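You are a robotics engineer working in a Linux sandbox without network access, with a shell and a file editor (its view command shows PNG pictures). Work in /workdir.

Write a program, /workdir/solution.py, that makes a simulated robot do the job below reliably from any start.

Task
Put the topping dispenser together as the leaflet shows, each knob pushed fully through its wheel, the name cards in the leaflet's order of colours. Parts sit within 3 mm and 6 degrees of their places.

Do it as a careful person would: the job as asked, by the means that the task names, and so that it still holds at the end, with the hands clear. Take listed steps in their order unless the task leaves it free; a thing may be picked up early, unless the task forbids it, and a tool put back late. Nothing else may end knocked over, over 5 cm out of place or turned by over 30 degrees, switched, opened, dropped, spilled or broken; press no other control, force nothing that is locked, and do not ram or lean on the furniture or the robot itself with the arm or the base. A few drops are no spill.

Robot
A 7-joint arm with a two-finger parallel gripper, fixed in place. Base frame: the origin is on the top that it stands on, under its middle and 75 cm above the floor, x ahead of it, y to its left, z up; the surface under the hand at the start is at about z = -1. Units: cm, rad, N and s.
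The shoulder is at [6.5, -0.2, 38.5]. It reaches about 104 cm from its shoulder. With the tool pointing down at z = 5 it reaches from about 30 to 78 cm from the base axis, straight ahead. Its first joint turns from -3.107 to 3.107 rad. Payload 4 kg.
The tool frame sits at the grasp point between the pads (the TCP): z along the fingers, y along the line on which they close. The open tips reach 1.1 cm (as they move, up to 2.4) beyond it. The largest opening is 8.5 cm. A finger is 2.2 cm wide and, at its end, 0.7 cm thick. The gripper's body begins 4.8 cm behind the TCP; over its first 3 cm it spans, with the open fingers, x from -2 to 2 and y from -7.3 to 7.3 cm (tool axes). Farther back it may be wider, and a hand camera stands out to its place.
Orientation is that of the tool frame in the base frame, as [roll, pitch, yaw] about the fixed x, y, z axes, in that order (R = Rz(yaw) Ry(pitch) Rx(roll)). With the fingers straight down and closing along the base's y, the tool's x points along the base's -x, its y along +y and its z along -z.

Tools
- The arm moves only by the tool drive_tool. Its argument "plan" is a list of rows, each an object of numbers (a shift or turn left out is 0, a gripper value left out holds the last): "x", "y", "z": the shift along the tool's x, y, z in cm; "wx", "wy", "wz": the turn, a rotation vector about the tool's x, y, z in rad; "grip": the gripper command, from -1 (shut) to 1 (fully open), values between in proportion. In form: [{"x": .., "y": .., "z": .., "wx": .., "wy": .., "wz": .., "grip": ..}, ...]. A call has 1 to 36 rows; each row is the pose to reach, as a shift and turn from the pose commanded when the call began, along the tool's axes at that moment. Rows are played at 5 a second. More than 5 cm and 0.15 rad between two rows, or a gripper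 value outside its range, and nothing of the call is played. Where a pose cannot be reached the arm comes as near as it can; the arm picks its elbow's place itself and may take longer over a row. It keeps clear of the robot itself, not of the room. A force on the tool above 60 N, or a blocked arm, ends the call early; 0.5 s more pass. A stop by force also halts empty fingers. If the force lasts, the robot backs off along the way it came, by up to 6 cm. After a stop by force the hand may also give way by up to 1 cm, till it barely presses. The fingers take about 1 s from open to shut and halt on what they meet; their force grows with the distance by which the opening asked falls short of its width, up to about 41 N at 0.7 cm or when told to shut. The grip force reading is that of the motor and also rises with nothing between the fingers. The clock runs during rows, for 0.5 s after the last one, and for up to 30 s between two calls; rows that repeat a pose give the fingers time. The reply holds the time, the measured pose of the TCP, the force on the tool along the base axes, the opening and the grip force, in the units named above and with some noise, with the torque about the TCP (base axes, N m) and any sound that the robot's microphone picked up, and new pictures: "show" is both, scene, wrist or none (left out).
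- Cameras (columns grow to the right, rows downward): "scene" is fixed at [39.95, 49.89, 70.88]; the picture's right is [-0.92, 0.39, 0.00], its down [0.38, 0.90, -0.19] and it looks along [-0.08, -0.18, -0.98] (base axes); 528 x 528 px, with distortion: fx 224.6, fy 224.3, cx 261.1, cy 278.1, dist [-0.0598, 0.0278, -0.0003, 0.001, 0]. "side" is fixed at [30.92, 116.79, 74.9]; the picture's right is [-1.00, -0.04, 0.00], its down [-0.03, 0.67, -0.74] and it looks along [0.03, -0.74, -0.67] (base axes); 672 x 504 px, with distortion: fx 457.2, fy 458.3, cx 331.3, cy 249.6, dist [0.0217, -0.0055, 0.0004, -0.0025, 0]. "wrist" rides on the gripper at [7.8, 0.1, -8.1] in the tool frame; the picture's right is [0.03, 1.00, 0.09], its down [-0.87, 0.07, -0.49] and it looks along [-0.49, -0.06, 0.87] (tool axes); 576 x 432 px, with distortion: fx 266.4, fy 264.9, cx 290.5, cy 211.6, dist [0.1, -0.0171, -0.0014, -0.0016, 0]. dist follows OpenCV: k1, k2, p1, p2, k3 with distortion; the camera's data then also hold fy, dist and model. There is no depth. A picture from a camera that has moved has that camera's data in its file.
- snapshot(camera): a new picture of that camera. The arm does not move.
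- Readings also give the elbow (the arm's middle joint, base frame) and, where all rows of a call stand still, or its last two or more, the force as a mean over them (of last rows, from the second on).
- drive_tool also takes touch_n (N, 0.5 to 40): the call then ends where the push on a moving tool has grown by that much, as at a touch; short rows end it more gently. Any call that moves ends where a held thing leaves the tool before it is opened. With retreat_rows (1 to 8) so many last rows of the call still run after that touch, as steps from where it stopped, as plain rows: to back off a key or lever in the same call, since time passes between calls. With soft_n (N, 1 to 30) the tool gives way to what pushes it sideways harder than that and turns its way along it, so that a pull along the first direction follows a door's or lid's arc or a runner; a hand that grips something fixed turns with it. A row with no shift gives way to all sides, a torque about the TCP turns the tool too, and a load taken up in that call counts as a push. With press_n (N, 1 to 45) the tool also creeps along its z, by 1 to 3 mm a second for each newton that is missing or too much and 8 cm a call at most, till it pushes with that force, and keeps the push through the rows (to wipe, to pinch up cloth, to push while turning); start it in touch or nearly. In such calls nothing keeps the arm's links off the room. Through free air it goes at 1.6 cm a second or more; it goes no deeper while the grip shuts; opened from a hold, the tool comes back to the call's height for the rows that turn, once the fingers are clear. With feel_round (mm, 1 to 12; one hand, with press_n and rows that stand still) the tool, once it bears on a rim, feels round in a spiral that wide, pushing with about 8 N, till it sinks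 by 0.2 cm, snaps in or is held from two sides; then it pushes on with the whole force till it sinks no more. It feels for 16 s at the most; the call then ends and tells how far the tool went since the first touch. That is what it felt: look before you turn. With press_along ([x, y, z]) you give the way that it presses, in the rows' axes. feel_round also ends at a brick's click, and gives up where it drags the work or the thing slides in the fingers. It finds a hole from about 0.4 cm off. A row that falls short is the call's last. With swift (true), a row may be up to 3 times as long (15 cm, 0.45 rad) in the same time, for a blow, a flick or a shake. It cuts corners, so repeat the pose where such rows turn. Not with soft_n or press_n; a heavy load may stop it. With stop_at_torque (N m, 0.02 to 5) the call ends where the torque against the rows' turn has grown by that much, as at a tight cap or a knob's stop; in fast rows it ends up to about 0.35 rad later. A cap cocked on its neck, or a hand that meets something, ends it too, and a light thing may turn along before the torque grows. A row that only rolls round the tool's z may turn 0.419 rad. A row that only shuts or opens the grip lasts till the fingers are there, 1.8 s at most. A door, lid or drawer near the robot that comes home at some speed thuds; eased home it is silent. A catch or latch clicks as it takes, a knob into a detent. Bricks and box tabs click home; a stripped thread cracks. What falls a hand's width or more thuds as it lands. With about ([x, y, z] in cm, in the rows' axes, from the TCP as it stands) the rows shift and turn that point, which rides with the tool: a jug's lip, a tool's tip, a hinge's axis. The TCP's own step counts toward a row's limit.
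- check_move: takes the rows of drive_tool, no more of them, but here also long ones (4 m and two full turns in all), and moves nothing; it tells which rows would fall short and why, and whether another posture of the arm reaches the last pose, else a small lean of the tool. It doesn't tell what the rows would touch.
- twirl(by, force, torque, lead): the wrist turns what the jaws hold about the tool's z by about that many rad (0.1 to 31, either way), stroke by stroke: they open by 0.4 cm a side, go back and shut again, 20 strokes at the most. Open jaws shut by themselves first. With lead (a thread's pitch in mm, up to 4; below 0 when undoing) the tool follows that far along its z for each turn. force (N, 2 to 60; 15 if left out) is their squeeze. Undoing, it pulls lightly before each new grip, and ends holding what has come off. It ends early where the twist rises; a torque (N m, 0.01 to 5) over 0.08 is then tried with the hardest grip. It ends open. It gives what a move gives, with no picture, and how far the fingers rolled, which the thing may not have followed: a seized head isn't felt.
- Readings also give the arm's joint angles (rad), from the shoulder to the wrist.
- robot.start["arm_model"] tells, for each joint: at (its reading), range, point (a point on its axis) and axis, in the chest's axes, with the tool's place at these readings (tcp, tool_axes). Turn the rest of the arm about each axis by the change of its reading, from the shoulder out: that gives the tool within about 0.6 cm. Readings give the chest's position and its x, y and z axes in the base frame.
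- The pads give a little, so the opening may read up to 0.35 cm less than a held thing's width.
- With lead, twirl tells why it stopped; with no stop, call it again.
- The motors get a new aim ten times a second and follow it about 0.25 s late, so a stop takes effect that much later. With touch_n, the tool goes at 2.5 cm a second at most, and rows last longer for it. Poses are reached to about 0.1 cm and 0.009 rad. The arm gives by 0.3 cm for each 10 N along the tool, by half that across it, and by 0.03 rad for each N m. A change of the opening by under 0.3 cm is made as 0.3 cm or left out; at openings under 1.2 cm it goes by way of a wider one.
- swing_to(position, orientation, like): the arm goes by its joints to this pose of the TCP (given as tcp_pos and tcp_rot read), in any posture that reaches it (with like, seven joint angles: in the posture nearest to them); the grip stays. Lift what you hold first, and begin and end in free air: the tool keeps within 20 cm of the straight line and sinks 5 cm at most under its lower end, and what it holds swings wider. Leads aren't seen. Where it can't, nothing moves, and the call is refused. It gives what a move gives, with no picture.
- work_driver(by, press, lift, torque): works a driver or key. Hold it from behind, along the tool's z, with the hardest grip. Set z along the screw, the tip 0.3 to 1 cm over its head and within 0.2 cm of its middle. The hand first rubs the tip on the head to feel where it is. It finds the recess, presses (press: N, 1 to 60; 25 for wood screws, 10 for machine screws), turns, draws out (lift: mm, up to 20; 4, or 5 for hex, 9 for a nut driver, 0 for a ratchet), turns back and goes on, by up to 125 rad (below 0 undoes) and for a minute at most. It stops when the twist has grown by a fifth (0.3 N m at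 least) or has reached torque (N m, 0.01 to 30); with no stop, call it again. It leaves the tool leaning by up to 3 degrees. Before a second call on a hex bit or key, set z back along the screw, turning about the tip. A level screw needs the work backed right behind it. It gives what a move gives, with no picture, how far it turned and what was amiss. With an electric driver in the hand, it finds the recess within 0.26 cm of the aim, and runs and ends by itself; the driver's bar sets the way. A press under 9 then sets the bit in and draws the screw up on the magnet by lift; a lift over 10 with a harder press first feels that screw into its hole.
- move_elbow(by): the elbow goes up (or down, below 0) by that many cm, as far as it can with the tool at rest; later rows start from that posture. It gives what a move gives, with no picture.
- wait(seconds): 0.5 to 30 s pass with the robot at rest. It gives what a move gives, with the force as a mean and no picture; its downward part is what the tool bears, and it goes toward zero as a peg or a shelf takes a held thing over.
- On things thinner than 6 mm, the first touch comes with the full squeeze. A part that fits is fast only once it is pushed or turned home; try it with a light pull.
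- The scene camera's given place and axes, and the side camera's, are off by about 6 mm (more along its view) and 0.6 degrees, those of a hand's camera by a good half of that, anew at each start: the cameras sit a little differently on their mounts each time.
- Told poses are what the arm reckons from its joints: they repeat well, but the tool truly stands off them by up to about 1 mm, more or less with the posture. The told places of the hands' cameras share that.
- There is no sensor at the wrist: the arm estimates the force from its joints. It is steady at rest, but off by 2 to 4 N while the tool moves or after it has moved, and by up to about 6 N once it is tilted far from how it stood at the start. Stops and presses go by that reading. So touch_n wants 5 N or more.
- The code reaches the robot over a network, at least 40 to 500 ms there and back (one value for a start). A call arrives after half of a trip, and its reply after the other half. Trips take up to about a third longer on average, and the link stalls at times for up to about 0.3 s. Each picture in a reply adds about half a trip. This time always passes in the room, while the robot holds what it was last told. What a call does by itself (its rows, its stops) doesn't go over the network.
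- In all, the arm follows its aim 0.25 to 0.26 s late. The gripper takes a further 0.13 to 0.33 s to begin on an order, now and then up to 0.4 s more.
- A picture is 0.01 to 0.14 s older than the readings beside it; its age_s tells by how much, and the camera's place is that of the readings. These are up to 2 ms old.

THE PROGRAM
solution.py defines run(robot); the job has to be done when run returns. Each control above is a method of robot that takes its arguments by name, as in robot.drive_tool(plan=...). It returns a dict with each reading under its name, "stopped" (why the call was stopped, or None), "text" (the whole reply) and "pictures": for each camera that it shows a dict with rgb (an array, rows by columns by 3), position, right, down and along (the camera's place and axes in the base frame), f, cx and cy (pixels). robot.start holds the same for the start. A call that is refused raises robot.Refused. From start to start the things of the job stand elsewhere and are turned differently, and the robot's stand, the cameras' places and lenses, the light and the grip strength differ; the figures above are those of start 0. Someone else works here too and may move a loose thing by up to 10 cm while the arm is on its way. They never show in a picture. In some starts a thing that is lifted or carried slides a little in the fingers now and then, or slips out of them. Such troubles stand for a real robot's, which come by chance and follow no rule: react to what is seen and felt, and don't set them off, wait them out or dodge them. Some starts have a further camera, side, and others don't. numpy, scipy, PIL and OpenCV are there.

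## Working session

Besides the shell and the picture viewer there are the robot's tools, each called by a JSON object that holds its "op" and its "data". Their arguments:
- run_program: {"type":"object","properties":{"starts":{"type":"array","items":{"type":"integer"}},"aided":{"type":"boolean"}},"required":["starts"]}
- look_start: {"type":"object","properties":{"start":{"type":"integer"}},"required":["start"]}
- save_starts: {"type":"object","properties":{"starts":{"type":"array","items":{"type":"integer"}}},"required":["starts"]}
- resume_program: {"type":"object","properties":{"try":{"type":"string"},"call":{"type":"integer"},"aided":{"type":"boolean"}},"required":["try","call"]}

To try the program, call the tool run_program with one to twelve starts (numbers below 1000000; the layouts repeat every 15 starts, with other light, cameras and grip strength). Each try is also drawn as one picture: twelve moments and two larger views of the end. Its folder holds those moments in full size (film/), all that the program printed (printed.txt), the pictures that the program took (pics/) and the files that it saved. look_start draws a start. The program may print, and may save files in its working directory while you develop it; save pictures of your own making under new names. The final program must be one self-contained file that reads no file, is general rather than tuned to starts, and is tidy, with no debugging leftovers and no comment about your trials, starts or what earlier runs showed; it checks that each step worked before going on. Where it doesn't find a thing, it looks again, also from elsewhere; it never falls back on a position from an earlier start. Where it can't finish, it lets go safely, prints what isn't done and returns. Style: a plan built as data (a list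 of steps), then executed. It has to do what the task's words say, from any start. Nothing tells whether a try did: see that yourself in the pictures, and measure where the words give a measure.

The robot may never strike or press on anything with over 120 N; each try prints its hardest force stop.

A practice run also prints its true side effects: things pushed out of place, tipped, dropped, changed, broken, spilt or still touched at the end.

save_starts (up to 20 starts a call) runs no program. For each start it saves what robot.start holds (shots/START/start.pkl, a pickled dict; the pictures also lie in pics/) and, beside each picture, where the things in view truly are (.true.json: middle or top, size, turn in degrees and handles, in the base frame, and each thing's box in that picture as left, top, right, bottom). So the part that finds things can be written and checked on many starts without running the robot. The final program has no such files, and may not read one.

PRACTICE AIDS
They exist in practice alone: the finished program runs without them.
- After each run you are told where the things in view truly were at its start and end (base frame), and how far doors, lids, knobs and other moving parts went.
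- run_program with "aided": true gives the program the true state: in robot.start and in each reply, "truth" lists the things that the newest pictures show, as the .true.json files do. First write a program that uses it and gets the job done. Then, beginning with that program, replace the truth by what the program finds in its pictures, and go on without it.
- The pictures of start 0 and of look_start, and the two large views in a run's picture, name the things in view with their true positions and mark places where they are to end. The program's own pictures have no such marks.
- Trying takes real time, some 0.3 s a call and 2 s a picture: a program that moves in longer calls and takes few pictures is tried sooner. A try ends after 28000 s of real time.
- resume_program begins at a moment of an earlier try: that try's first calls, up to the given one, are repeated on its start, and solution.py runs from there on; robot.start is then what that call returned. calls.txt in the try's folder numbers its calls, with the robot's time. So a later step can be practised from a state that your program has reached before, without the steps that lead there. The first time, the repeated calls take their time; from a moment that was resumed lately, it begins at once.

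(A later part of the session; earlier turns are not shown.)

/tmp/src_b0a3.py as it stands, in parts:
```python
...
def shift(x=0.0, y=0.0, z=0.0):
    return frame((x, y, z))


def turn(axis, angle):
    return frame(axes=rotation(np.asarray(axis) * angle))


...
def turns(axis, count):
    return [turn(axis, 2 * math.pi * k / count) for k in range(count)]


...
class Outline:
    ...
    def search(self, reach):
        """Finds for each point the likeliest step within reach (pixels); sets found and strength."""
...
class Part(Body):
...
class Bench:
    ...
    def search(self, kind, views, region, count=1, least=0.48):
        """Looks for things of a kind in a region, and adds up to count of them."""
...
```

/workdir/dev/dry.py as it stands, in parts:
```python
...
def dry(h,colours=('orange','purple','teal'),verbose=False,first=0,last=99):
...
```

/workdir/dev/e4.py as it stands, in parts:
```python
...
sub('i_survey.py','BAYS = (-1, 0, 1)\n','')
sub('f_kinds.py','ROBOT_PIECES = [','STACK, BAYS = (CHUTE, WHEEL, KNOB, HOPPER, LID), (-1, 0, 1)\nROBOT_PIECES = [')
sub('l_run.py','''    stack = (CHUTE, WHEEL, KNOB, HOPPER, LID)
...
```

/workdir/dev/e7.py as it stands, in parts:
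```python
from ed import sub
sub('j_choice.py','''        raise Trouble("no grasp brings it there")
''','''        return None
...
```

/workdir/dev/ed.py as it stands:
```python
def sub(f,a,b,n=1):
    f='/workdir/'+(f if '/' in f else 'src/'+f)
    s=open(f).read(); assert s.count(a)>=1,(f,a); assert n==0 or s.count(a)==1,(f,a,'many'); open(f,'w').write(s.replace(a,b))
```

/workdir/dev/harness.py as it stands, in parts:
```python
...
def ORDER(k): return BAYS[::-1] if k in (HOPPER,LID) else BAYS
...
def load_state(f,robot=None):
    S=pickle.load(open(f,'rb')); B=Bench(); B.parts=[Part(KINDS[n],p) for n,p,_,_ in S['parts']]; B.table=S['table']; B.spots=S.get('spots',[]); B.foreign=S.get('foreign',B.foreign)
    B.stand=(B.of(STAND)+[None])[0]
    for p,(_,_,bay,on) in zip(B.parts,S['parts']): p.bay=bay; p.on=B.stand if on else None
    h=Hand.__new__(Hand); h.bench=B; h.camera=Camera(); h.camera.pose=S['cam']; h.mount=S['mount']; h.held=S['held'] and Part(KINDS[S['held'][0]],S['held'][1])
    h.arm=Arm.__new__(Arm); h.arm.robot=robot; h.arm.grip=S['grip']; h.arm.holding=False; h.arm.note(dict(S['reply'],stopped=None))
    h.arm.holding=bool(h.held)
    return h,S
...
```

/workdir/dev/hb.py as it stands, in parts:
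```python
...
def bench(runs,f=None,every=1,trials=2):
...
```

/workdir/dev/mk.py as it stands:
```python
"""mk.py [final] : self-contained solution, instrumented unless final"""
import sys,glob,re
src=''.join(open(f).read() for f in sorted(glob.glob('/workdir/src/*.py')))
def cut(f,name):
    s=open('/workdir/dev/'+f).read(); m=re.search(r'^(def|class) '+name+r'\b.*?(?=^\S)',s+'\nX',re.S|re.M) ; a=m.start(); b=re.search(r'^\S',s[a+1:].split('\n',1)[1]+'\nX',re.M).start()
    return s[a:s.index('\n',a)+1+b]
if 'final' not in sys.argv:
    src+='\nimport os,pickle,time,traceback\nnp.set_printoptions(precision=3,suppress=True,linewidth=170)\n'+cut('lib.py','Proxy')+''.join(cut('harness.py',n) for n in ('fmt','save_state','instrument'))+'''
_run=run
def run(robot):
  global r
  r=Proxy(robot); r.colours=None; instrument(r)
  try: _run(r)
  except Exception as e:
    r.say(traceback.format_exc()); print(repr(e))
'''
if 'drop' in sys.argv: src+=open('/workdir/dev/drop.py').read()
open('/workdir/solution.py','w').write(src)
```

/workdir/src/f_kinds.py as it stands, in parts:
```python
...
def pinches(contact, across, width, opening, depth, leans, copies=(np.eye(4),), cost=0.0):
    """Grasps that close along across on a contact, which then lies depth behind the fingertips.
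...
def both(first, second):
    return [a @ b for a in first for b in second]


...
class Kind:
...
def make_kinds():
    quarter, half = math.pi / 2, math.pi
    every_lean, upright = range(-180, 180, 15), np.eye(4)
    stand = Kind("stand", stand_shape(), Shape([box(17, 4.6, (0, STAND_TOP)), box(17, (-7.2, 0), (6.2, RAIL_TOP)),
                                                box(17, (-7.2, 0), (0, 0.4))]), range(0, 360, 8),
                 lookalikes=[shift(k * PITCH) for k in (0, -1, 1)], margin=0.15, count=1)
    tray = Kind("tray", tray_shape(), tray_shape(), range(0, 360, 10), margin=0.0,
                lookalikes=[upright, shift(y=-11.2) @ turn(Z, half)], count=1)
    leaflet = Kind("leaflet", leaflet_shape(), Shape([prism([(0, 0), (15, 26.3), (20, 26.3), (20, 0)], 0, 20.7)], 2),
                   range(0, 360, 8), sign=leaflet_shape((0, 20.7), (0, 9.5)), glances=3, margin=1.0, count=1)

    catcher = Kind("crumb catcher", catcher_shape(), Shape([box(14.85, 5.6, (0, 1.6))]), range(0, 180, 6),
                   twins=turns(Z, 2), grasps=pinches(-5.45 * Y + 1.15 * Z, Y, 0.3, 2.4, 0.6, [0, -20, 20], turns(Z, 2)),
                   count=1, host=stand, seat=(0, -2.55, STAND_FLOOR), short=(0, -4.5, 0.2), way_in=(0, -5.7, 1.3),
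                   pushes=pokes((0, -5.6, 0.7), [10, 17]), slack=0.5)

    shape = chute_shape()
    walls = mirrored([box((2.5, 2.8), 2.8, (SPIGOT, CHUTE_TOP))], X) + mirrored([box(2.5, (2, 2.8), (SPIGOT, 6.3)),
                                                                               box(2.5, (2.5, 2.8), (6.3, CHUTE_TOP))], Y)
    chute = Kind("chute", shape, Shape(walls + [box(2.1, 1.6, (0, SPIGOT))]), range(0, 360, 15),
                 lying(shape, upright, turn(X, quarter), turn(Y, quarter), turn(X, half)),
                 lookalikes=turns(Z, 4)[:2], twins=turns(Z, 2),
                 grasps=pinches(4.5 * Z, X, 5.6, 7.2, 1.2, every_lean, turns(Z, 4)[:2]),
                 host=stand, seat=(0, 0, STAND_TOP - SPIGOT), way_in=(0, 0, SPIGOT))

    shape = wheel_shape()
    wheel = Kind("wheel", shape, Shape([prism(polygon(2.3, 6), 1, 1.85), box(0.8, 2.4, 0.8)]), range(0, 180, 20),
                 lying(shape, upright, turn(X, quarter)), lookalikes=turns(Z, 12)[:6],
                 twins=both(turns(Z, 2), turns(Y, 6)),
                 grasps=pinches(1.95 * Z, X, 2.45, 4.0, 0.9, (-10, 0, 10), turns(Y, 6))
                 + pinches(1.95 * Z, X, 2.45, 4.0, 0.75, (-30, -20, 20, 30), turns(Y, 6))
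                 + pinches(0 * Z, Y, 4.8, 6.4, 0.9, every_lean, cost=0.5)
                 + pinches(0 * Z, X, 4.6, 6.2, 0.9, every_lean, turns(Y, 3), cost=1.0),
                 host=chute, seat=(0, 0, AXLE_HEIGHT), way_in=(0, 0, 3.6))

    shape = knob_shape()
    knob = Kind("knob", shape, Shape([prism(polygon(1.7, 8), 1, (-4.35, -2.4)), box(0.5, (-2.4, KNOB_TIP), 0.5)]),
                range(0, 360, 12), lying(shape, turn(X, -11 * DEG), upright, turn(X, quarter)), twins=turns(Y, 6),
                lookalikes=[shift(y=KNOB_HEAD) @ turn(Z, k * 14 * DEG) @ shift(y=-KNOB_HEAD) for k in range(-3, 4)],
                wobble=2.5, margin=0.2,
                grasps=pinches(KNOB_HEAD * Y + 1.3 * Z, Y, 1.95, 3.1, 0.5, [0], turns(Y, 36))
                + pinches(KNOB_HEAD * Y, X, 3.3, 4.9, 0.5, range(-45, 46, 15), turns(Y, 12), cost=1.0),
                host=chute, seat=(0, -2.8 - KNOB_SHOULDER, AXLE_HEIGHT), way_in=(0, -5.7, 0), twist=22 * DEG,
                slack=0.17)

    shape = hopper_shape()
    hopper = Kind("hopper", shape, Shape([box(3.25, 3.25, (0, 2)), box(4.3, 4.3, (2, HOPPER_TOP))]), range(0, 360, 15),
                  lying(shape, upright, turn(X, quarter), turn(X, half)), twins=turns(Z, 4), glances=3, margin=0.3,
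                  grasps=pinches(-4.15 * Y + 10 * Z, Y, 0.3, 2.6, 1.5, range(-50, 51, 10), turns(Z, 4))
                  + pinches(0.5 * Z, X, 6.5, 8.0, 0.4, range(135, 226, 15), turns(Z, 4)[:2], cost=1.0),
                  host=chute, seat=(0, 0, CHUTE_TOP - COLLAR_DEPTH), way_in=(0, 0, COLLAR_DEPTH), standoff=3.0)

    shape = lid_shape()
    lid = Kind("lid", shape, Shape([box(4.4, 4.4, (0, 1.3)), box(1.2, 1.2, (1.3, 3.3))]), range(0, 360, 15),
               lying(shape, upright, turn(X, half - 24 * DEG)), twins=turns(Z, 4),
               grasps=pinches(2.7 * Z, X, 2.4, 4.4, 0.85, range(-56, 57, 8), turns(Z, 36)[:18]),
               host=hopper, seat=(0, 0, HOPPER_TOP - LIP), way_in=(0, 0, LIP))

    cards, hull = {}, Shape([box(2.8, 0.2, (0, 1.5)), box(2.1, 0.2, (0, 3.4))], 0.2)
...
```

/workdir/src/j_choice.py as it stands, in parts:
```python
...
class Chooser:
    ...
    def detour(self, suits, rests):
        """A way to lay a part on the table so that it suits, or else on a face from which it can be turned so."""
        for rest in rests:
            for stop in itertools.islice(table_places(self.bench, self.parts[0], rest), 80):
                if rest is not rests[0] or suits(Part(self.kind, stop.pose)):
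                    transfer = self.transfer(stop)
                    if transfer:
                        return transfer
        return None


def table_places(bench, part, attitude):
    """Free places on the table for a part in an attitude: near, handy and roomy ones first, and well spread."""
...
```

View /workdir/v/a.png

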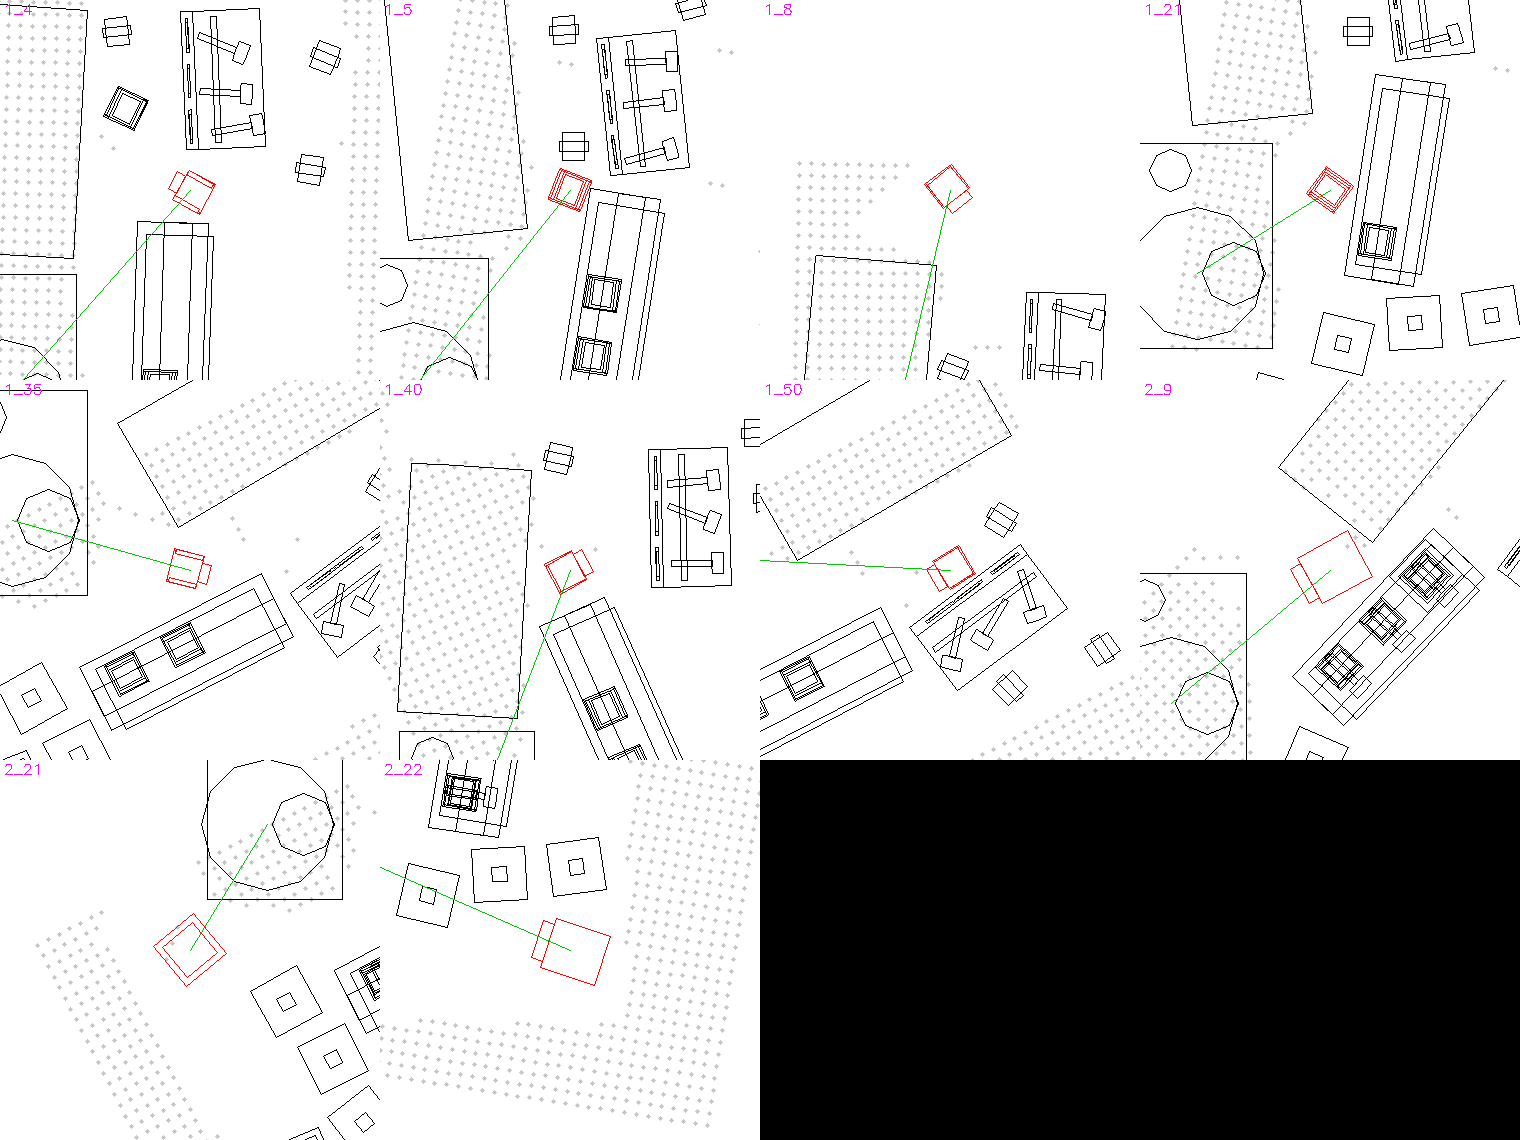

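```bash
cd /workdir/dev; python - <<'E'
from ed import sub
sub('f_kinds.py','''                 grasps=pinches(4.5 * Z, X, 5.6, 7.2, 1.2, every_lean, turns(Z, 4)[:2]),
''','''                 grasps=pinches(4.5 * Z, X, 5.6, 7.2, 1.2, every_lean, turns(Z, 4)[:2])
                 + pinches(2.2 * Z, Y, 5.6, 6.6, 0.6, some_leans, faces, cost=0.5)
                 + pinches(2.65 * Z, X, 5.0, 6.0, 0.45, [0], faces, cost=1.5)
                 + pinches(0.6 * Z, Y, 3.2, 4.4, 0.4, (150, 180, 210), cost=0.5)
                 + pinches(2.65 * X + 6 * Z, X, 0.3, 2.0, 0.8, [0], turns(Z, 2), cost=1.0),
''')
sub('f_kinds.py','''    chute = Kind("chute"''','''    faces = both(turns(Z, 4), [shift(z=4.1) @ turn(Y, quarter)])
    chute = Kind("chute"''')
sub('f_kinds.py','''every_lean, upright = range(-180, 180, 15), np.eye(4)''','''every_lean, some_leans, upright = range(-180, 180, 15), range(-45, 46, 15), np.eye(4)''')
sub('f_kinds.py','3.3, 4.9, 0.5, range(-45, 46, 15)','3.3, 4.9, 0.5, some_leans')
sub('f_kinds.py','''                  + pinches(0.5 * Z, X, 6.5, 8.0, 0.4, range(135, 226, 15), turns(Z, 4)[:2], cost=1.0),
''','''                  + pinches(0 * Z, X, 6.5, 8.0, 0.75, range(90, 271, 15), turns(Z, 4)[:2], cost=1.0),
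''')
sub('j_choice.py','''        for rest in rests:
            for stop in itertools.islice(table_places(self.bench, self.parts[0], rest), 80):
                if rest is not rests[0] or suits(Part(self.kind, stop.pose)):
                    transfer = self.transfer(stop)
                    if transfer:
                        return transfer
        return None
''','''        second_best = None
        for rest in rests:
            for stop in itertools.islice(table_places(self.bench, self.parts[0], rest), 80):
                transfer = self.transfer(stop)
                if transfer and suits(Part(self.kind, stop.pose)):
                    return transfer
                if rest is not rests[0]:
                    second_best = second_best or transfer
        return second_best
''')
E
cat > dryc.py <<'E'
from dry import *
for a in sys.argv[1:]:
    h,S=load_state(f'/tmp/mine/t{a}.pkl'); h.bench.far_bays_first=ORDER; k=S['k']; t=time.time(); print(a,*dry(h,verbose=True,first=k,last=min(x for x in (5,8,11,15,18,19) if x>k)),round(time.time()-t),flush=True)
E
(python dryc.py 1_4 1_5 1_8 1_21 1_35 1_40 1_50 > /tmp/o0 2>&1 &  python dryc.py 2_9 2_21 2_22 > /tmp/o1 2>&1; wait); cat /tmp/o0 /tmp/o1
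```

```text
1_4 chut0.7 chut3.1 lay-chute chut6.6 2
1_5 FAIL chute (right) no grasp brings it there [[26.0, 33.0]] 3
1_8 chut0.6 FAIL chute (right) no grasp brings it there [[20.0, 87.0]] 1
1_21 chut0.1 FAIL chute (right) no grasp brings it there [[22.0, 14.0]] 3
1_35 FAIL chute (right) no grasp brings it there [[30.0, -8.0]] 2
1_40 chut2.3 lay-chute chut7.9 1
1_50 chut7.2 lay-chute chut0.0 0
2_9 hopp0.3 FAIL hopper (left) no grasp brings it there [[26.0, 22.0]] 2
2_21 hopp0.1 hopp9.9 lay-hopper hopp1.0 lay-hopper hopp6.5 4
2_22 hopp1.4 lay-hopper hopp6.8 1
```

```bash
cd /workdir; sed -i 's/^P={.*/P={CATCHER:0.4,CHUTE:0.5,WHEEL:0.3,KNOB:0.5,HOPPER:0.7,LID:0.8,**{c:0.6 for c in CARDS.values()}}/; s/SEED=1/SEED=2/' dev/drop.py; python dev/mk.py drop
```

```text
(no output)
```

{"op": "run_program", "data": {"starts": [0,1,2,3,4,6,7,8], "aided": true}}

```text
start 0: the program ran to its end; ended at 3078 s after 1190 calls; force stops 0; side effects: td hopper0 on the floor; picture: runs/041_start0/film.png
truly, at the start (base frame, cm): topping dispenser stand middle [27.9, 28.1, 3.3], turned 101.0 degrees; crumb catcher middle [40.9, 36.1, -0.2], turned 104.0 degrees; granola name card middle [22.5, 56.2, 1.1], turned 107.0 degrees; wheel chute middle [11.3, 48.4, 2.3], turned 77.0 degrees; portion wheel middle [39.1, 63.4, 1.1], turned 90.0 degrees; dispenser knob middle [28.0, 60.0, 1.3], turned 58.0 degrees; topping hopper middle [55.9, -3.0, 4.8], turned 91.0 degrees; hopper lid middle [48.1, 14.1, 0.7], turned 123.0 degrees; raisins name card middle [20.2, 63.5, 1.1], turned -73.0 degrees; wheel chute middle [8.5, 60.3, 2.3], turned 85.0 degrees; portion wheel middle [37.9, 70.3, 1.1], turned 115.0 degrees; dispenser knob middle [25.8, 66.4, 1.3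], turned 98.0 degrees; topping hopper middle [42.0, -8.4, 4.8], turned 98.0 degrees; hopper lid middle [36.8, 2.7, 0.7], turned 76.0 degrees; almonds name card middle [17.9, 70.7, 1.1], turned 107.0 degrees; wheel chute middle [9.6, 72.6, 2.3], turned 130.0 degrees
truly, at the end (base frame, cm): topping dispenser stand middle [27.9, 28.1, 3.3], turned 101.0 degrees; crumb catcher middle [29.1, 28.5, 0.4], turned 101.0 degrees; granola name card middle [36.1, 36.4, -0.8], turned -61.0 degrees; wheel chute middle [25.5, 31.3, 10.4], turned -53.0 degrees; portion wheel middle [25.2, 33.1, 10.3], turned -78.0 degrees; dispenser knob middle [12.7, 50.4, 0.2], turned 147.0 degrees; topping hopper middle [140.3, 13.3, -70.7], turned -180.0 degrees; hopper lid middle [24.7, 38.4, 24.3], turned 12.0 degrees; raisins name card middle [25.4, 50.8, -0.5], turned -144.0 degrees; wheel chute middle [28.6, 17.6, 9.3], turned 101.0 degrees; portion wheel middle [28.7, 17.6, 11.1], turned -79.0 degrees; dispenser knob middle [49.5, 8.9, 0.2], turned 101.0 degrees; topping hopper middle [24.7, 38.3, 17.7], turned 102.0 degrees; hopper lid middle [35.7, -2.0, 0.7], turned 122.0 degrees; almonds name card middle [30.7, 50.4, -0.8], turned 93.0 degrees; wheel chute middle [24.7, 38.2, 9.3], turned 102.0 degrees
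[150] chute (right): it slipped out of the fingers
[191] wheel (left): it slipped out of the fingers
[443] hopper (middle): it didn't go in
[514] hopper (middle): it didn't go in
[583] hopper (middle): it didn't go in
[652] hopper (middle): it didn't go in
[680] hopper (left): it slipped out of the fingers
[816] lid (right): it slipped out of the fingers
[941] lid (left): it slipped out of the fingers
[990] orange card (left): it slipped out of the fingers
[1003] orange card (left): no grasp brings it there
[1011] orange card (left): no grasp brings it there
[1019] orange card (left): no grasp brings it there
[1027] orange card (left): no grasp brings it there
[1049] purple card (middle): it slipped out of the fingers
[1061] purple card (middle): no grasp brings it there
[1073] purple card (middle): no grasp brings it there
[1085] purple card (middle): no grasp brings it there
[1097] purple card (middle): no grasp brings it there
[1120] teal card (right): it slipped out of the fingers
[1143] teal card (right): no grasp brings it there
[1155] teal card (right): no grasp brings it there
[1164] teal card (right): no grasp brings it there
[1172] teal card (right): no grasp brings it there
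Not done: hopper (middle): it didn't go in.
Not done: orange card (left): no grasp brings it there.
Not done: purple card (middle): no grasp brings it there.
Not done: teal card (right): no grasp brings it there.

start 1: the program ran to its end; ended at 2855 s after 1159 calls; force stops 0; side effects: td hopper0 on the floor; picture: runs/041_start1/film.png
truly, at the start (base frame, cm): topping dispenser stand middle [28.4, 21.9, 4.0], turned 84.0 degrees; crumb catcher middle [50.3, 18.8, 0.5], turned 85.0 degrees; granola name card middle [35.8, 53.5, 1.8], turned 81.0 degrees; wheel chute middle [24.2, 47.5, 3.0], turned 94.0 degrees; portion wheel middle [22.6, 66.7, 1.8], turned 70.0 degrees; dispenser knob middle [39.9, 44.1, 2.0], turned 102.0 degrees; topping hopper middle [52.4, -19.1, 5.5], turned 91.0 degrees; hopper lid middle [51.0, -7.4, 1.4], turned 87.0 degrees; raisins name card middle [34.5, 46.0, 1.8], turned -99.0 degrees; wheel chute middle [29.2, 55.5, 3.0], turned 62.0 degrees; portion wheel middle [53.4, 56.4, 1.8], turned 104.0 degrees; dispenser knob middle [41.3, 50.6, 2.0], turned 98.0 degrees; topping hopper middle [38.7, -15.8, 5.5], turned 95.0 degrees; hopper lid middle [39.9, -2.9, 1.4], turned 78.0 degrees; almonds name card middle [37.0, 61.0, 1.8], turned 81.0 degrees; wheel chute middle [54.7, 44.6, 3.0], turned 73.0 degrees
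truly, at the end (base frame, cm): topping dispenser stand middle [28.4, 21.9, 4.0], turned 84.0 degrees; crumb catcher middle [29.5, 21.6, 1.1], turned 84.0 degrees; granola name card middle [32.3, 11.0, 8.0], turned -96.0 degrees; wheel chute middle [27.1, 22.1, 10.0], turned 84.0 degrees; portion wheel middle [25.9, 11.7, 11.8], turned 84.0 degrees; dispenser knob middle [49.4, 16.5, 0.9], turned 83.0 degrees; topping hopper middle [67.3, -64.1, -70.0], turned -114.0 degrees; hopper lid middle [27.2, 22.2, 25.0], turned 85.0 degrees; raisins name card middle [33.4, 21.4, 8.0], turned -96.0 degrees; wheel chute middle [26.4, 35.3, 11.1], turned -132.0 degrees; portion wheel middle [27.1, 22.2, 11.8], turned 84.0 degrees; dispenser knob middle [22.8, 49.6, 0.9], turned 100.0 degrees; topping hopper middle [27.1, 22.2, 18.4], turned 84.0 degrees; hopper lid middle [25.9, 11.7, 25.0], turned 82.0 degrees; almonds name card middle [34.6, 31.8, 8.0], turned 83.0 degrees; wheel chute middle [25.9, 11.7, 10.0], turned 84.0 degrees
[129] chute (right): it slipped out of the fingers
[223] chute (right): it wasn't found
[334] chute (right): it wasn't found
[484] knob (left): it slipped out of the fingers
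[501] knob (left): the fingers didn't close on it
[549] knob (middle): it slipped out of the fingers
[594] hopper (middle): it slipped out of the fingers
[727] lid (middle): it slipped out of the fingers
[766] lid (left): it slipped out of the fingers
[806] orange card (left): it slipped out of the fingers
[829] orange card (left): it has slid too far in the fingers
[884] purple card (middle): it slipped out of the fingers
[922] purple card (middle): the arm didn't get there (out of reach)
[942] purple card (middle): it isn't where it was
[985] teal card (right): it slipped out of the fingers
[997] teal card (right): it isn't where it was
[1068] teal card (right): it didn't go in
[1089] teal card (right): it isn't where it was
Not done: chute (right): it wasn't found.
Not done: wheel (right): an earlier part is missing.
Not done: knob (right): an earlier part is missing.
Not done: hopper (right): an earlier part is missing.

start 2: the program ran to its end; ended at 2715 s after 1126 calls; force stops 0; side effects: td hopper2 on the floor; picture: runs/041_start2/film.png
truly, at the start (base frame, cm): topping dispenser stand middle [36.2, 12.7, 4.3], turned 46.0 degrees; crumb catcher middle [56.3, 0.2, 0.8], turned 55.0 degrees; granola name card middle [66.5, 37.0, 2.1], turned -127.0 degrees; wheel chute middle [83.8, 28.5, 3.3], turned 58.0 degrees; portion wheel middle [54.6, 39.5, 2.1], turned 27.0 degrees; dispenser knob middle [64.1, 21.9, 2.2], turned 57.0 degrees; topping hopper middle [33.7, -33.9, 5.7], turned 60.0 degrees; hopper lid middle [44.6, -23.7, 1.6], turned 33.0 degrees; raisins name card middle [61.9, 30.9, 2.1], turned 53.0 degrees; wheel chute middle [75.3, 14.3, 3.3], turned 13.0 degrees; portion wheel middle [81.6, 22.1, 2.1],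 turned 58.0 degrees; dispenser knob middle [67.2, 26.0, 2.2], turned 51.0 degrees; topping hopper middle [23.5, -29.6, 5.7], turned 47.0 degrees; hopper lid middle [34.5, -16.7, 1.6], turned 55.0 degrees; almonds name card middle [57.3, 24.8, 2.1], turned 53.0 degrees; wheel chute middle [62.5, 45.6, 3.3], turned 89.0 degrees
truly, at the end (base frame, cm): topping dispenser stand middle [36.2, 12.7, 4.3], turned 46.0 degrees; crumb catcher middle [37.0, 11.8, 1.4], turned 46.0 degrees; granola name card middle [32.6, 1.6, 8.3], turned -134.0 degrees; wheel chute middle [35.2, 13.6, 10.3], turned -133.0 degrees; portion wheel middle [28.0, 6.0, 12.1], turned 47.0 degrees; dispenser knob middle [56.8, 2.9, 1.1], turned 47.0 degrees; topping hopper middle [42.6, 21.2, 18.7], turned 47.0 degrees; hopper lid middle [44.7, -24.1, 1.6], turned 31.0 degrees; raisins name card middle [39.8, 9.3, 8.3], turned 46.0 degrees; wheel chute middle [42.5, 21.2, 10.3], turned -133.0 degrees; portion wheel middle [42.5, 21.2, 12.1], turned 47.0 degrees; dispenser knob middle [53.1, -10.3, 1.1], turned -136.0 degrees; topping hopper middle [45.6, -13.3, 4.3], turned -165.0 degrees; hopper lid middle [46.3, 6.6, 1.7], turned -96.0 degrees; almonds name card middle [47.1, 16.8, 8.3], turned 46.0 degrees; wheel chute middle [28.0, 6.0, 10.3], turned -133.0 degrees
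[62] crumb catcher (middle): it slipped out of the fingers
[112] chute (left): it slipped out of the fingers
[174] chute (right): it slipped out of the fingers
[207] chute (right): it has slid too far in the fingers
[277] wheel (middle): it slipped out of the fingers
[389] knob (right): it slipped out of the fingers
[433] hopper (right): it slipped out of the fingers
[549] hopper (middle): it slipped out of the fingers
[645] hopper (middle): it wasn't found
[742] hopper (middle): no grasp brings it there
[764] hopper (middle): no grasp brings it there
[786] hopper (middle): no grasp brings it there
[808] hopper (middle): no grasp brings it there
[830] hopper (left): no grasp brings it there
[852] hopper (left): no grasp brings it there
[874] hopper (left): no grasp brings it there
[896] hopper (left): no grasp brings it there
[928] lid (right): the fingers didn't close on it
[947] lid (right): it slipped out of the fingers
[976] orange card (left): it slipped out of the fingers
[1021] purple card (middle): it slipped out of the fingers
Not done: hopper (middle): no grasp brings it there.
Not done: hopper (left): no grasp brings it there.

start 3: the program ran to its end; ended at 2346 s after 934 calls; force stops 0; side effects: td hopper1 on the floor; picture: runs/041_start3/film.png
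truly, at the start (base frame, cm): topping dispenser stand middle [28.1, 13.4, 4.3], turned 88.0 degrees; crumb catcher middle [49.3, 15.3, 0.8], turned 98.0 degrees; granola name card middle [31.6, 46.4, 2.1], turned -88.0 degrees; wheel chute middle [26.1, 38.5, 3.3], turned 99.0 degrees; portion wheel middle [51.5, 39.2, 2.0], turned 81.0 degrees; dispenser knob middle [39.4, 46.2, 2.2], turned 101.0 degrees; topping hopper middle [53.3, -22.7, 5.7], turned 75.0 degrees; hopper lid middle [49.5, -7.4, 1.6], turned 76.0 degrees; raisins name card middle [31.0, 61.6, 2.1], turned -88.0 degrees; wheel chute middle [20.8, 49.4, 3.3], turned 65.0 degrees; portion wheel middle [19.3, 62.3, 2.0], turned 96.0 degrees; dispenser knob middle [37.5, 52.0, 2.2], turned 87.0 degrees; topping hopper middle [35.5, -21.6, 5.7], turned 96.0 degrees; hopper lid middle [37.2, -10.5, 1.6], turned 90.0 degrees; almonds name card middle [31.3, 54.0, 2.1], turned -88.0 degrees; wheel chute middle [51.5, 46.5, 3.3], turned 73.0 degrees
truly, at the end (base frame, cm): topping dispenser stand middle [28.1, 13.4, 4.3], turned 88.0 degrees; crumb catcher middle [29.2, 13.3, 1.4], turned 88.0 degrees; granola name card middle [32.8, 2.7, 8.3], turned -92.0 degrees; wheel chute middle [26.8, 13.5, 10.3], turned 88.0 degrees; portion wheel middle [26.4, 2.9, 12.1], turned 88.0 degrees; dispenser knob middle [48.0, 21.6, 1.1], turned 70.0 degrees; topping hopper middle [57.8, -24.6, 5.7], turned 85.0 degrees; hopper lid middle [49.5, -7.5, 1.6], turned 76.0 degrees; raisins name card middle [46.6, -22.2, 1.7], turned -47.0 degrees; wheel chute middle [26.5, 2.9, 10.3], turned 88.0 degrees; portion wheel middle [26.9, 13.6, 12.0], turned -92.0 degrees; dispenser knob middle [49.2, -3.1, 1.7],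 turned 34.0 degrees; topping hopper middle [75.9, -47.3, -69.7], turned -61.0 degrees; hopper lid middle [26.9, 13.5, 25.3], turned 88.0 degrees; almonds name card middle [33.4, 23.8, 8.3], turned -92.0 degrees; wheel chute middle [45.9, 43.5, 3.1], turned 7.0 degrees
[90] crumb catcher (middle): it slipped out of the fingers
[144] chute (left): it slipped out of the fingers
[281] chute (middle): it slipped out of the fingers
[341] chute (right): no grasp brings it there
[350] chute (right): no grasp brings it there
[360] chute (right): no grasp brings it there
[370] chute (right): no grasp brings it there
[423] wheel (middle): it slipped out of the fingers
[464] knob (left): it slipped out of the fingers
[505] knob (middle): it slipped out of the fingers
[554] hopper (middle): it slipped out of the fingers
[668] hopper (left): it wasn't found
[678] hopper (left): it wasn't found
[686] hopper (left): it wasn't found
[694] hopper (left): it wasn't found
[711] lid (middle): it slipped out of the fingers
[728] lid (middle): the fingers didn't close on it
[794] purple card (middle): it slipped out of the fingers
[826] purple card (middle): the fingers didn't close on it
[846] purple card (middle): the fingers didn't close on it
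[866] purple card (middle): the fingers didn't close on it
[886] purple card (middle): the fingers didn't close on it
Not done: chute (right): no grasp brings it there.
Not done: wheel (right): an earlier part is missing.
Not done: knob (right): an earlier part is missing.
Not done: hopper (right): an earlier part is missing.
Not done: hopper (left): it wasn't found.
Not done: purple card (middle): the fingers didn't close on it.

start 4: the program ran to its end; ended at 3207 s after 1196 calls; force stops 0; side effects: td chute0 on the floor; td hopper1 is still touched; picture: runs/041_start4/film.png
truly, at the start (base frame, cm): topping dispenser stand middle [26.3, 23.4, 3.9], turned 89.0 degrees; crumb catcher middle [47.1, 16.3, 0.4], turned 82.0 degrees; granola name card middle [33.7, 58.0, 1.7], turned 88.0 degrees; wheel chute middle [25.2, 45.9, 2.9], turned 72.0 degrees; portion wheel middle [51.7, 46.0, 1.7], turned 84.0 degrees; dispenser knob middle [39.8, 51.4, 1.9], turned 61.0 degrees; topping hopper middle [48.6, -21.2, 5.4], turned 93.0 degrees; hopper lid middle [50.5, -7.3, 1.3], turned 76.0 degrees; raisins name card middle [33.9, 65.6, 1.7], turned 88.0 degrees; wheel chute middle [56.2, 52.7, 2.9], turned 78.0 degrees; portion wheel middle [20.9, 56.6, 1.7], turned 68.0 degrees; dispenser knob middle [39.7, 56.6, 1.9], turned 85.0 degrees; topping hopper middle [38.0, -16.7, 5.4], turned 79.0 degrees; hopper lid middle [38.6, -4.2, 1.3], turned 75.0 degrees; almonds name card middle [33.4, 50.4, 1.7], turned -92.0 degrees; wheel chute middle [26.9, 66.5, 2.9], turned 83.0 degrees
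truly, at the end (base frame, cm): topping dispenser stand middle [26.3, 23.4, 3.9], turned 89.0 degrees; crumb catcher middle [27.5, 23.3, 1.0], turned 89.0 degrees; granola name card middle [33.7, 58.0, 1.7], turned 88.0 degrees; wheel chute middle [150.6, 69.1, -71.6], turned -87.0 degrees; portion wheel middle [23.9, 20.8, 11.2], turned 90.0 degrees; dispenser knob middle [49.7, 14.1, 0.8], turned 89.0 degrees; topping hopper middle [49.9, 26.0, 5.4], turned 178.0 degrees; hopper lid middle [50.5, -7.3, 1.3], turned 76.0 degrees; raisins name card middle [33.9, 65.6, 1.7], turned 88.0 degrees; wheel chute middle [24.0, 18.9, 11.1], turned -90.0 degrees; portion wheel middle [20.9, 56.6, 1.7], turned 68.0 degrees; dispenser knob middle [39.7, 56.6, 1.9], turned 85.0 degrees; topping hopper middle [49.9, 26.0, 14.3], turned 178.0 degrees; hopper lid middle [38.6, -4.2, 1.3], turned 75.0 degrees; almonds name card middle [33.4, 50.4, 1.7], turned -92.0 degrees; wheel chute middle [22.5, 25.9, 11.0], turned -113.0 degrees
[58] crumb catcher (middle): it slipped out of the fingers
[109] chute (left): it slipped out of the fingers
[239] chute (left): it can't be made out between the fingers
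[278] chute (left): it isn't where it was
[442] chute (middle): it slipped out of the fingers
[538] chute (middle): it wasn't found
[624] chute (middle): it wasn't found
[647] chute (middle): no grasp brings it there
[652] chute (middle): no grasp brings it there
[656] chute (middle): no grasp brings it there
[660] chute (middle): no grasp brings it there
[664] chute (right): no grasp brings it there
[668] chute (right): no grasp brings it there
[672] chute (right): no grasp brings it there
[676] chute (right): no grasp brings it there
[784] hopper (left): it didn't go in
[879] hopper (left): it isn't where it was
[1023] hopper (left): it didn't go in
Not done: chute (middle): no grasp brings it there.
Not done: chute (right): no grasp brings it there.
Not done: wheel (middle): an earlier part is missing.
Not done: wheel (right): an earlier part is missing.
Not done: knob (middle): an earlier part is missing.
Not done: knob (right): an earlier part is missing.
Not done: hopper (right): an earlier part is missing.
Not done: hopper (middle): an earlier part is missing.
Not done: hopper (left): it didn't go in.
Not done: orange card (left): the arm didn't get there (stopped in row 1: the force on the tool changed by as much as was asked; the commanded pose now lies on the row's line, as far along as the tool got).
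Not done: purple card (middle): the arm didn't get there (stopped in row 1: the force on the tool changed by as much as was asked; the commanded pose now lies on the row's line, as far along as the tool got).
Not done: teal card (right): the arm didn't get there (stopped in row 1: the force on the tool changed by as much as was asked; the commanded pose now lies on the row's line, as far along as the tool got).

start 6: the program ran to its end; ended at 1878 s after 856 calls; force stops 0; side effects: td hopper2 on the floor; picture: runs/041_start6/film.png
truly, at the start (base frame, cm): topping dispenser stand middle [38.2, 5.9, 4.2], turned 72.0 degrees; crumb catcher middle [50.8, -8.2, 0.7], turned 54.0 degrees; granola name card middle [62.2, 36.3, 2.0], turned -115.0 degrees; wheel chute middle [49.8, 27.9, 3.2], turned 45.0 degrees; portion wheel middle [72.3, 12.4, 1.9], turned 99.0 degrees; dispenser knob middle [62.8, 21.0, 2.1], turned 40.0 degrees; topping hopper middle [36.1, -42.0, 5.6], turned 37.0 degrees; hopper lid middle [41.6, -29.1, 1.5], turned 60.0 degrees; raisins name card middle [55.9, 22.5, 2.0], turned -115.0 degrees; wheel chute middle [53.4, 36.3, 3.2], turned 54.0 degrees; portion wheel middle [77.8, 17.3, 1.9], turned 50.0 degrees; dispenser knob middle [65.7, 25.8, 2.1], turned 75.0 degrees; topping hopper middle [21.5, -36.5, 5.6], turned 55.0 degrees; hopper lid middle [27.4, -23.4, 1.5], turned 69.0 degrees; almonds name card middle [59.0, 29.4, 2.0], turned -115.0 degrees; wheel chute middle [58.6, 44.1, 3.2], turned 31.0 degrees
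truly, at the end (base frame, cm): topping dispenser stand middle [38.2, 5.9, 4.2], turned 72.0 degrees; crumb catcher middle [39.3, 5.5, 1.3], turned 72.0 degrees; granola name card middle [39.9, -5.6, 8.2], turned 72.0 degrees; wheel chute middle [33.8, -3.7, 10.2], turned 72.0 degrees; portion wheel middle [33.8, -3.7, 11.9], turned 72.0 degrees; dispenser knob middle [61.0, 6.0, 1.0], turned 73.0 degrees; topping hopper middle [33.8, -3.7, 18.6], turned 72.0 degrees; hopper lid middle [33.9, -3.7, 25.2], turned 72.0 degrees; raisins name card middle [43.1, 4.4, 8.2], turned -107.0 degrees; wheel chute middle [50.6, -12.3, 2.7], turned -63.0 degrees; portion wheel middle [37.0, 6.3, 11.9], turned 72.0 degrees; dispenser knob middle [51.0, -18.4, 1.0], turned 117.0 degrees; topping hopper middle [37.1, 6.3, 18.6], turned 72.0 degrees; hopper lid middle [37.1, 6.3, 25.2], turned 72.0 degrees; almonds name card middle [46.3, 14.4, 8.2], turned -108.0 degrees; wheel chute middle [37.0, 6.3, 10.2], turned 72.0 degrees
[61] crumb catcher (middle): it slipped out of the fingers
[117] chute (left): it slipped out of the fingers
[254] chute (right): it wasn't found
[262] chute (right): it wasn't found
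[270] chute (right): it wasn't found
[278] chute (right): it wasn't found
[344] wheel (left): it didn't go in
[411] knob (left): it slipped out of the fingers
[452] knob (middle): it slipped out of the fingers
[485] knob (middle): the arm didn't get there (stopped in row 2: the force on the tool changed by as much as was asked; the commanded pose now lies on the row's line, as far along as the tool got)
[561] hopper (left): it slipped out of the fingers
[678] lid (middle): it slipped out of the fingers
[717] lid (left): it slipped out of the fingers
[781] purple card (middle): it slipped out of the fingers
[823] teal card (right): it slipped out of the fingers
Not done: chute (right): it wasn't found.
Not done: wheel (right): an earlier part is missing.
Not done: knob (right): an earlier part is missing.
Not done: hopper (right): an earlier part is missing.

start 7: the program ran to its end; ended at 3939 s after 1496 calls; force stops 1, the hardest at 78 N; side effects: td knob0 on the floor; picture: runs/041_start7/film.png
truly, at the start (base frame, cm): topping dispenser stand middle [32.8, 15.6, 3.5], turned 81.0 degrees; crumb catcher middle [49.2, 14.8, 0.0], turned 91.0 degrees; granola name card middle [31.9, 54.5, 1.3], turned -84.0 degrees; wheel chute middle [51.6, 49.6, 2.5], turned 91.0 degrees; portion wheel middle [25.1, 59.7, 1.2], turned 93.0 degrees; dispenser knob middle [39.6, 39.0, 1.4], turned 106.0 degrees; topping hopper middle [48.6, -24.5, 4.9], turned 62.0 degrees; hopper lid middle [48.9, -7.0, 0.8], turned 98.0 degrees; raisins name card middle [33.5, 39.3, 1.3], turned -83.0 degrees; wheel chute middle [25.1, 47.9, 2.5], turned 95.0 degrees; portion wheel middle [26.7, 40.4, 1.2], turned 91.0 degrees; dispenser knob middle [39.3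, 47.6, 1.4], turned 96.0 degrees; topping hopper middle [35.4, -22.5, 4.9], turned 87.0 degrees; hopper lid middle [36.2, -8.2, 0.8], turned 93.0 degrees; almonds name card middle [32.7, 46.9, 1.3], turned -84.0 degrees; wheel chute middle [51.6, 40.6, 2.5], turned 79.0 degrees
truly, at the end (base frame, cm): topping dispenser stand middle [32.8, 15.6, 3.5], turned 81.0 degrees; crumb catcher middle [34.0, 15.4, 0.6], turned 81.0 degrees; granola name card middle [40.9, 1.8, -0.6], turned -136.0 degrees; wheel chute middle [31.5, 15.8, 9.5], turned 81.0 degrees; portion wheel middle [31.6, 15.9, 11.3], turned 81.0 degrees; dispenser knob middle [129.1, 38.0, -73.7], turned 101.0 degrees; topping hopper middle [33.0, 26.1, 17.9], turned 81.0 degrees; hopper lid middle [51.2, -6.5, 1.4], turned 98.0 degrees; raisins name card middle [37.8, 14.9, 7.5], turned -99.0 degrees; wheel chute middle [33.1, 26.1, 9.5], turned 81.0 degrees; portion wheel middle [29.9, 5.4, 11.3], turned 81.0 degrees; dispenser knob middle [24.5, 44.2, 0.3], turned 81.0 degrees; topping hopper middle [43.8, -7.4, 4.0], turned 96.0 degrees; hopper lid middle [46.9, -22.0, 0.8], turned 171.0 degrees; almonds name card middle [39.4, 25.2, 7.5], turned -99.0 degrees; wheel chute middle [29.9, 5.5, 9.5], turned 81.0 degrees
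[84] chute (left): it isn't where it was
[186] wheel (middle): it slipped out of the fingers
[301] knob (right): it slipped out of the fingers
[424] knob (right): it wasn't found
[564] knob (right): no grasp brings it there
[573] knob (right): no grasp brings it there
[583] knob (right): no grasp brings it there
[593] knob (right): no grasp brings it there
[617] hopper (right): it slipped out of the fingers
[719] hopper (middle): it slipped out of the fingers
[818] hopper (middle): no grasp brings it there
[833] hopper (middle): no grasp brings it there
[847] hopper (middle): no grasp brings it there
[861] hopper (middle): no grasp brings it there
[875] hopper (left): no grasp brings it there
[889] hopper (left): no grasp brings it there
[903] hopper (left): no grasp brings it there
[917] hopper (left): no grasp brings it there
[937] lid (right): the arm didn't get there (stopped in row 2: the force on the tool changed by as much as was asked; the commanded pose now lies on the row's line, as far along as the tool got)
[948] lid (right): the arm didn't get there (the force on the tool passed its limit at 78 N (the readings are from after the stop); the commanded pose is now the measured one)
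[960] lid (right): it isn't where it was
[978] lid (right): it isn't where it was
[1005] lid (right): it isn't where it was
[1020] lid (right): the fingers didn't close on it
[1081] lid (right): it didn't go in
[1159] lid (right): it didn't go in
[1237] lid (right): it didn't go in
[1325] lid (right): it didn't go in
[1367] orange card (left): it slipped out of the fingers
[1386] orange card (left): no grasp brings it there
[1396] orange card (left): no grasp brings it there
[1404] orange card (left): no grasp brings it there
[1412] orange card (left): no grasp brings it there
[1420] purple card (middle): no grasp brings it there
Not done: knob (right): no grasp brings it there.
Not done: hopper (middle): no grasp brings it there.
Not done: hopper (left): no grasp brings it there.
Not done: orange card (left): no grasp brings it there.

start 8: the program ran to its end; ended at 2894 s after 1033 calls; force stops 0; side effects: none; picture: runs/041_start8/film.png
truly, at the start (base frame, cm): topping dispenser stand middle [25.6, 26.0, 4.2], turned 114.0 degrees; crumb catcher middle [44.6, 28.8, 0.7], turned 100.0 degrees; granola name card middle [32.7, 64.7, 2.0], turned -89.0 degrees; wheel chute middle [16.2, 47.1, 3.2], turned 108.0 degrees; portion wheel middle [16.6, 67.1, 1.9], turned 78.0 degrees; dispenser knob middle [39.7, 49.7, 2.1], turned 91.0 degrees; topping hopper middle [50.6, -16.0, 5.6], turned 130.0 degrees; hopper lid middle [49.9, 2.3, 1.5], turned 111.0 degrees; raisins name card middle [32.9, 57.1, 2.0], turned -89.0 degrees; wheel chute middle [18.8, 56.7, 3.2], turned 121.0 degrees; portion wheel middle [51.4, 60.5, 1.9], turned 91.0 degrees; dispenser knob middle [38.9, 57.7, 2.1], turned 69.0 degrees; topping hopper middle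 [37.4, -18.0, 5.6], turned 74.0 degrees; hopper lid middle [39.0, -3.0, 1.5], turned 77.0 degrees; almonds name card middle [33.0, 49.5, 2.0], turned 91.0 degrees; wheel chute middle [50.4, 49.4, 3.2], turned 96.0 degrees
truly, at the end (base frame, cm): topping dispenser stand middle [25.6, 26.0, 4.2], turned 114.0 degrees; crumb catcher middle [26.7, 26.4, 1.3], turned 113.0 degrees; granola name card middle [34.4, 18.4, 8.2], turned 114.0 degrees; wheel chute middle [20.2, 35.1, 10.2], turned -66.0 degrees; portion wheel middle [28.7, 15.9, 11.9], turned 114.0 degrees; dispenser knob middle [45.5, 29.1, 1.0], turned -66.0 degrees; topping hopper middle [20.2, 35.1, 18.6], turned 114.0 degrees; hopper lid middle [20.1, 35.1, 25.2], turned 113.0 degrees; raisins name card middle [29.6, 63.4, 0.1], turned -86.0 degrees; wheel chute middle [28.6, 15.9, 10.2], turned 114.0 degrees; portion wheel middle [24.4, 25.5, 11.9], turned 114.0 degrees; dispenser knob middle [42.5, 36.4, 1.0], turned -87.0 degrees; topping hopper middle [56.4, -22.3, 4.2], turned 85.0 degrees; hopper lid middle [24.4, 25.5, 25.2], turned 115.0 degrees; almonds name card middle [33.7, 35.4, 0.1], turned 25.0 degrees; wheel chute middle [24.4, 25.5, 10.2], turned -66.0 degrees
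[61] crumb catcher (middle): it slipped out of the fingers
[128] chute (left): the fingers didn't close on it
[157] chute (left): it slipped out of the fingers
[203] chute (middle): it slipped out of the fingers
[261] chute (right): it slipped out of the fingers
[351] wheel (right): it slipped out of the fingers
[398] knob (left): it slipped out of the fingers
[447] knob (middle): it slipped out of the fingers
[537] hopper (middle): it slipped out of the fingers
[671] hopper (middle): it isn't where it was
[793] hopper (left): it wasn't found
[805] hopper (left): it wasn't found
[814] hopper (left): it wasn't found
[825] hopper (left): it wasn't found
[908] purple card (middle): it slipped out of the fingers
[917] purple card (middle): no grasp brings it there
[925] purple card (middle): no grasp brings it there
[933] purple card (middle): no grasp brings it there
[941] purple card (middle): no grasp brings it there
[960] teal card (right): it slipped out of the fingers
[985] teal card (right): no grasp brings it there
[996] teal card (right): no grasp brings it there
[1004] teal card (right): no grasp brings it there
[1012] teal card (right): no grasp brings it there
Not done: hopper (left): it wasn't found.
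Not done: purple card (middle): no grasp brings it there.
Not done: teal card (right): no grasp brings it there.
```

```bash
cd /workdir/dev; python - <<'E'
import glob,re
for f in sorted(glob.glob('/workdir/runs/*/log.txt')):
    L=open(f).read().split('\n'); take=None; drop=False; n=0; sl=[]
    for i,l in enumerate(L):
        if ' take ' in l: take=l; drop=False; n+=1
        if 'DROP' in l: drop=True
        if 'TROUBLE' in l and 'slipped' in l and not drop:
            mv=[x for x in L[max(i-6,0):i] if 'drive_tool' in x or 'swing_to' in x][-2:]
            sl.append((n,re.search(r'take (.*?) tilt',take).group(1) if take else None,[re.search(r'(\[[^\[]*\]) F',x).group(1) for x in mv]))
    if sl: print(f.split('/')[3],n,re.sub(' +',' ',str(sl)))
E
grep -h "DROP hopper" ../runs/041*/log.txt
```

```text
031_start32 23 [(14, 'wheel [51.3 -7.2 2. ]', ['[51.28 -7.08 13. ]', '[51.2 -7.04 8.53]']), (15, 'wheel [ 58.1 -11.6 1.9]', ['[ 57.9 -11.59 12.96]', '[54.77 5.1 17.33]'])]
032_start44 20 [(8, 'knob [32.7 58.6 2. ]', ['[28.7 22.13 14.83]', '[27.81 22.75 14.51]'])]
[393 1000s] DROP hopper [60.1 -2.9 12.2] fall 2.4
[678 1602s] DROP hopper [56.3 -1.8 19.9] fall 10.0
[592 1621s] DROP hopper [49.5 -7.9 25. ] fall 14.3
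[431 1044s] DROP hopper [35.6 -1.9 25.7] fall 14.8
[547 1404s] DROP hopper [ 14.9 -27.2  26.3] fall 15.4
[552 1428s] DROP hopper [ 39.6 -21.2  27. ] fall 16.2
[734 2281s] DROP hopper [ 52.7 -20.9  13.1] fall 2.6
[1065 3123s] DROP hopper [50.2 30.2 18.5] fall 8.0
[559 1207s] DROP hopper [ 11.3 -32.1  18.5] fall 6.5
[615 1814s] DROP hopper [35.1 -6.6 30. ] fall 19.9
[717 2107s] DROP hopper [ 17.1 -23.   20.2] fall 10.2
[535 1451s] DROP hopper [ 41.5 -19.1  27.4] fall 16.7Traceback (most recent call last):
  File "<stdin>", line 9, in <module>
AttributeError: 'NoneType' object has no attribute 'group'
```

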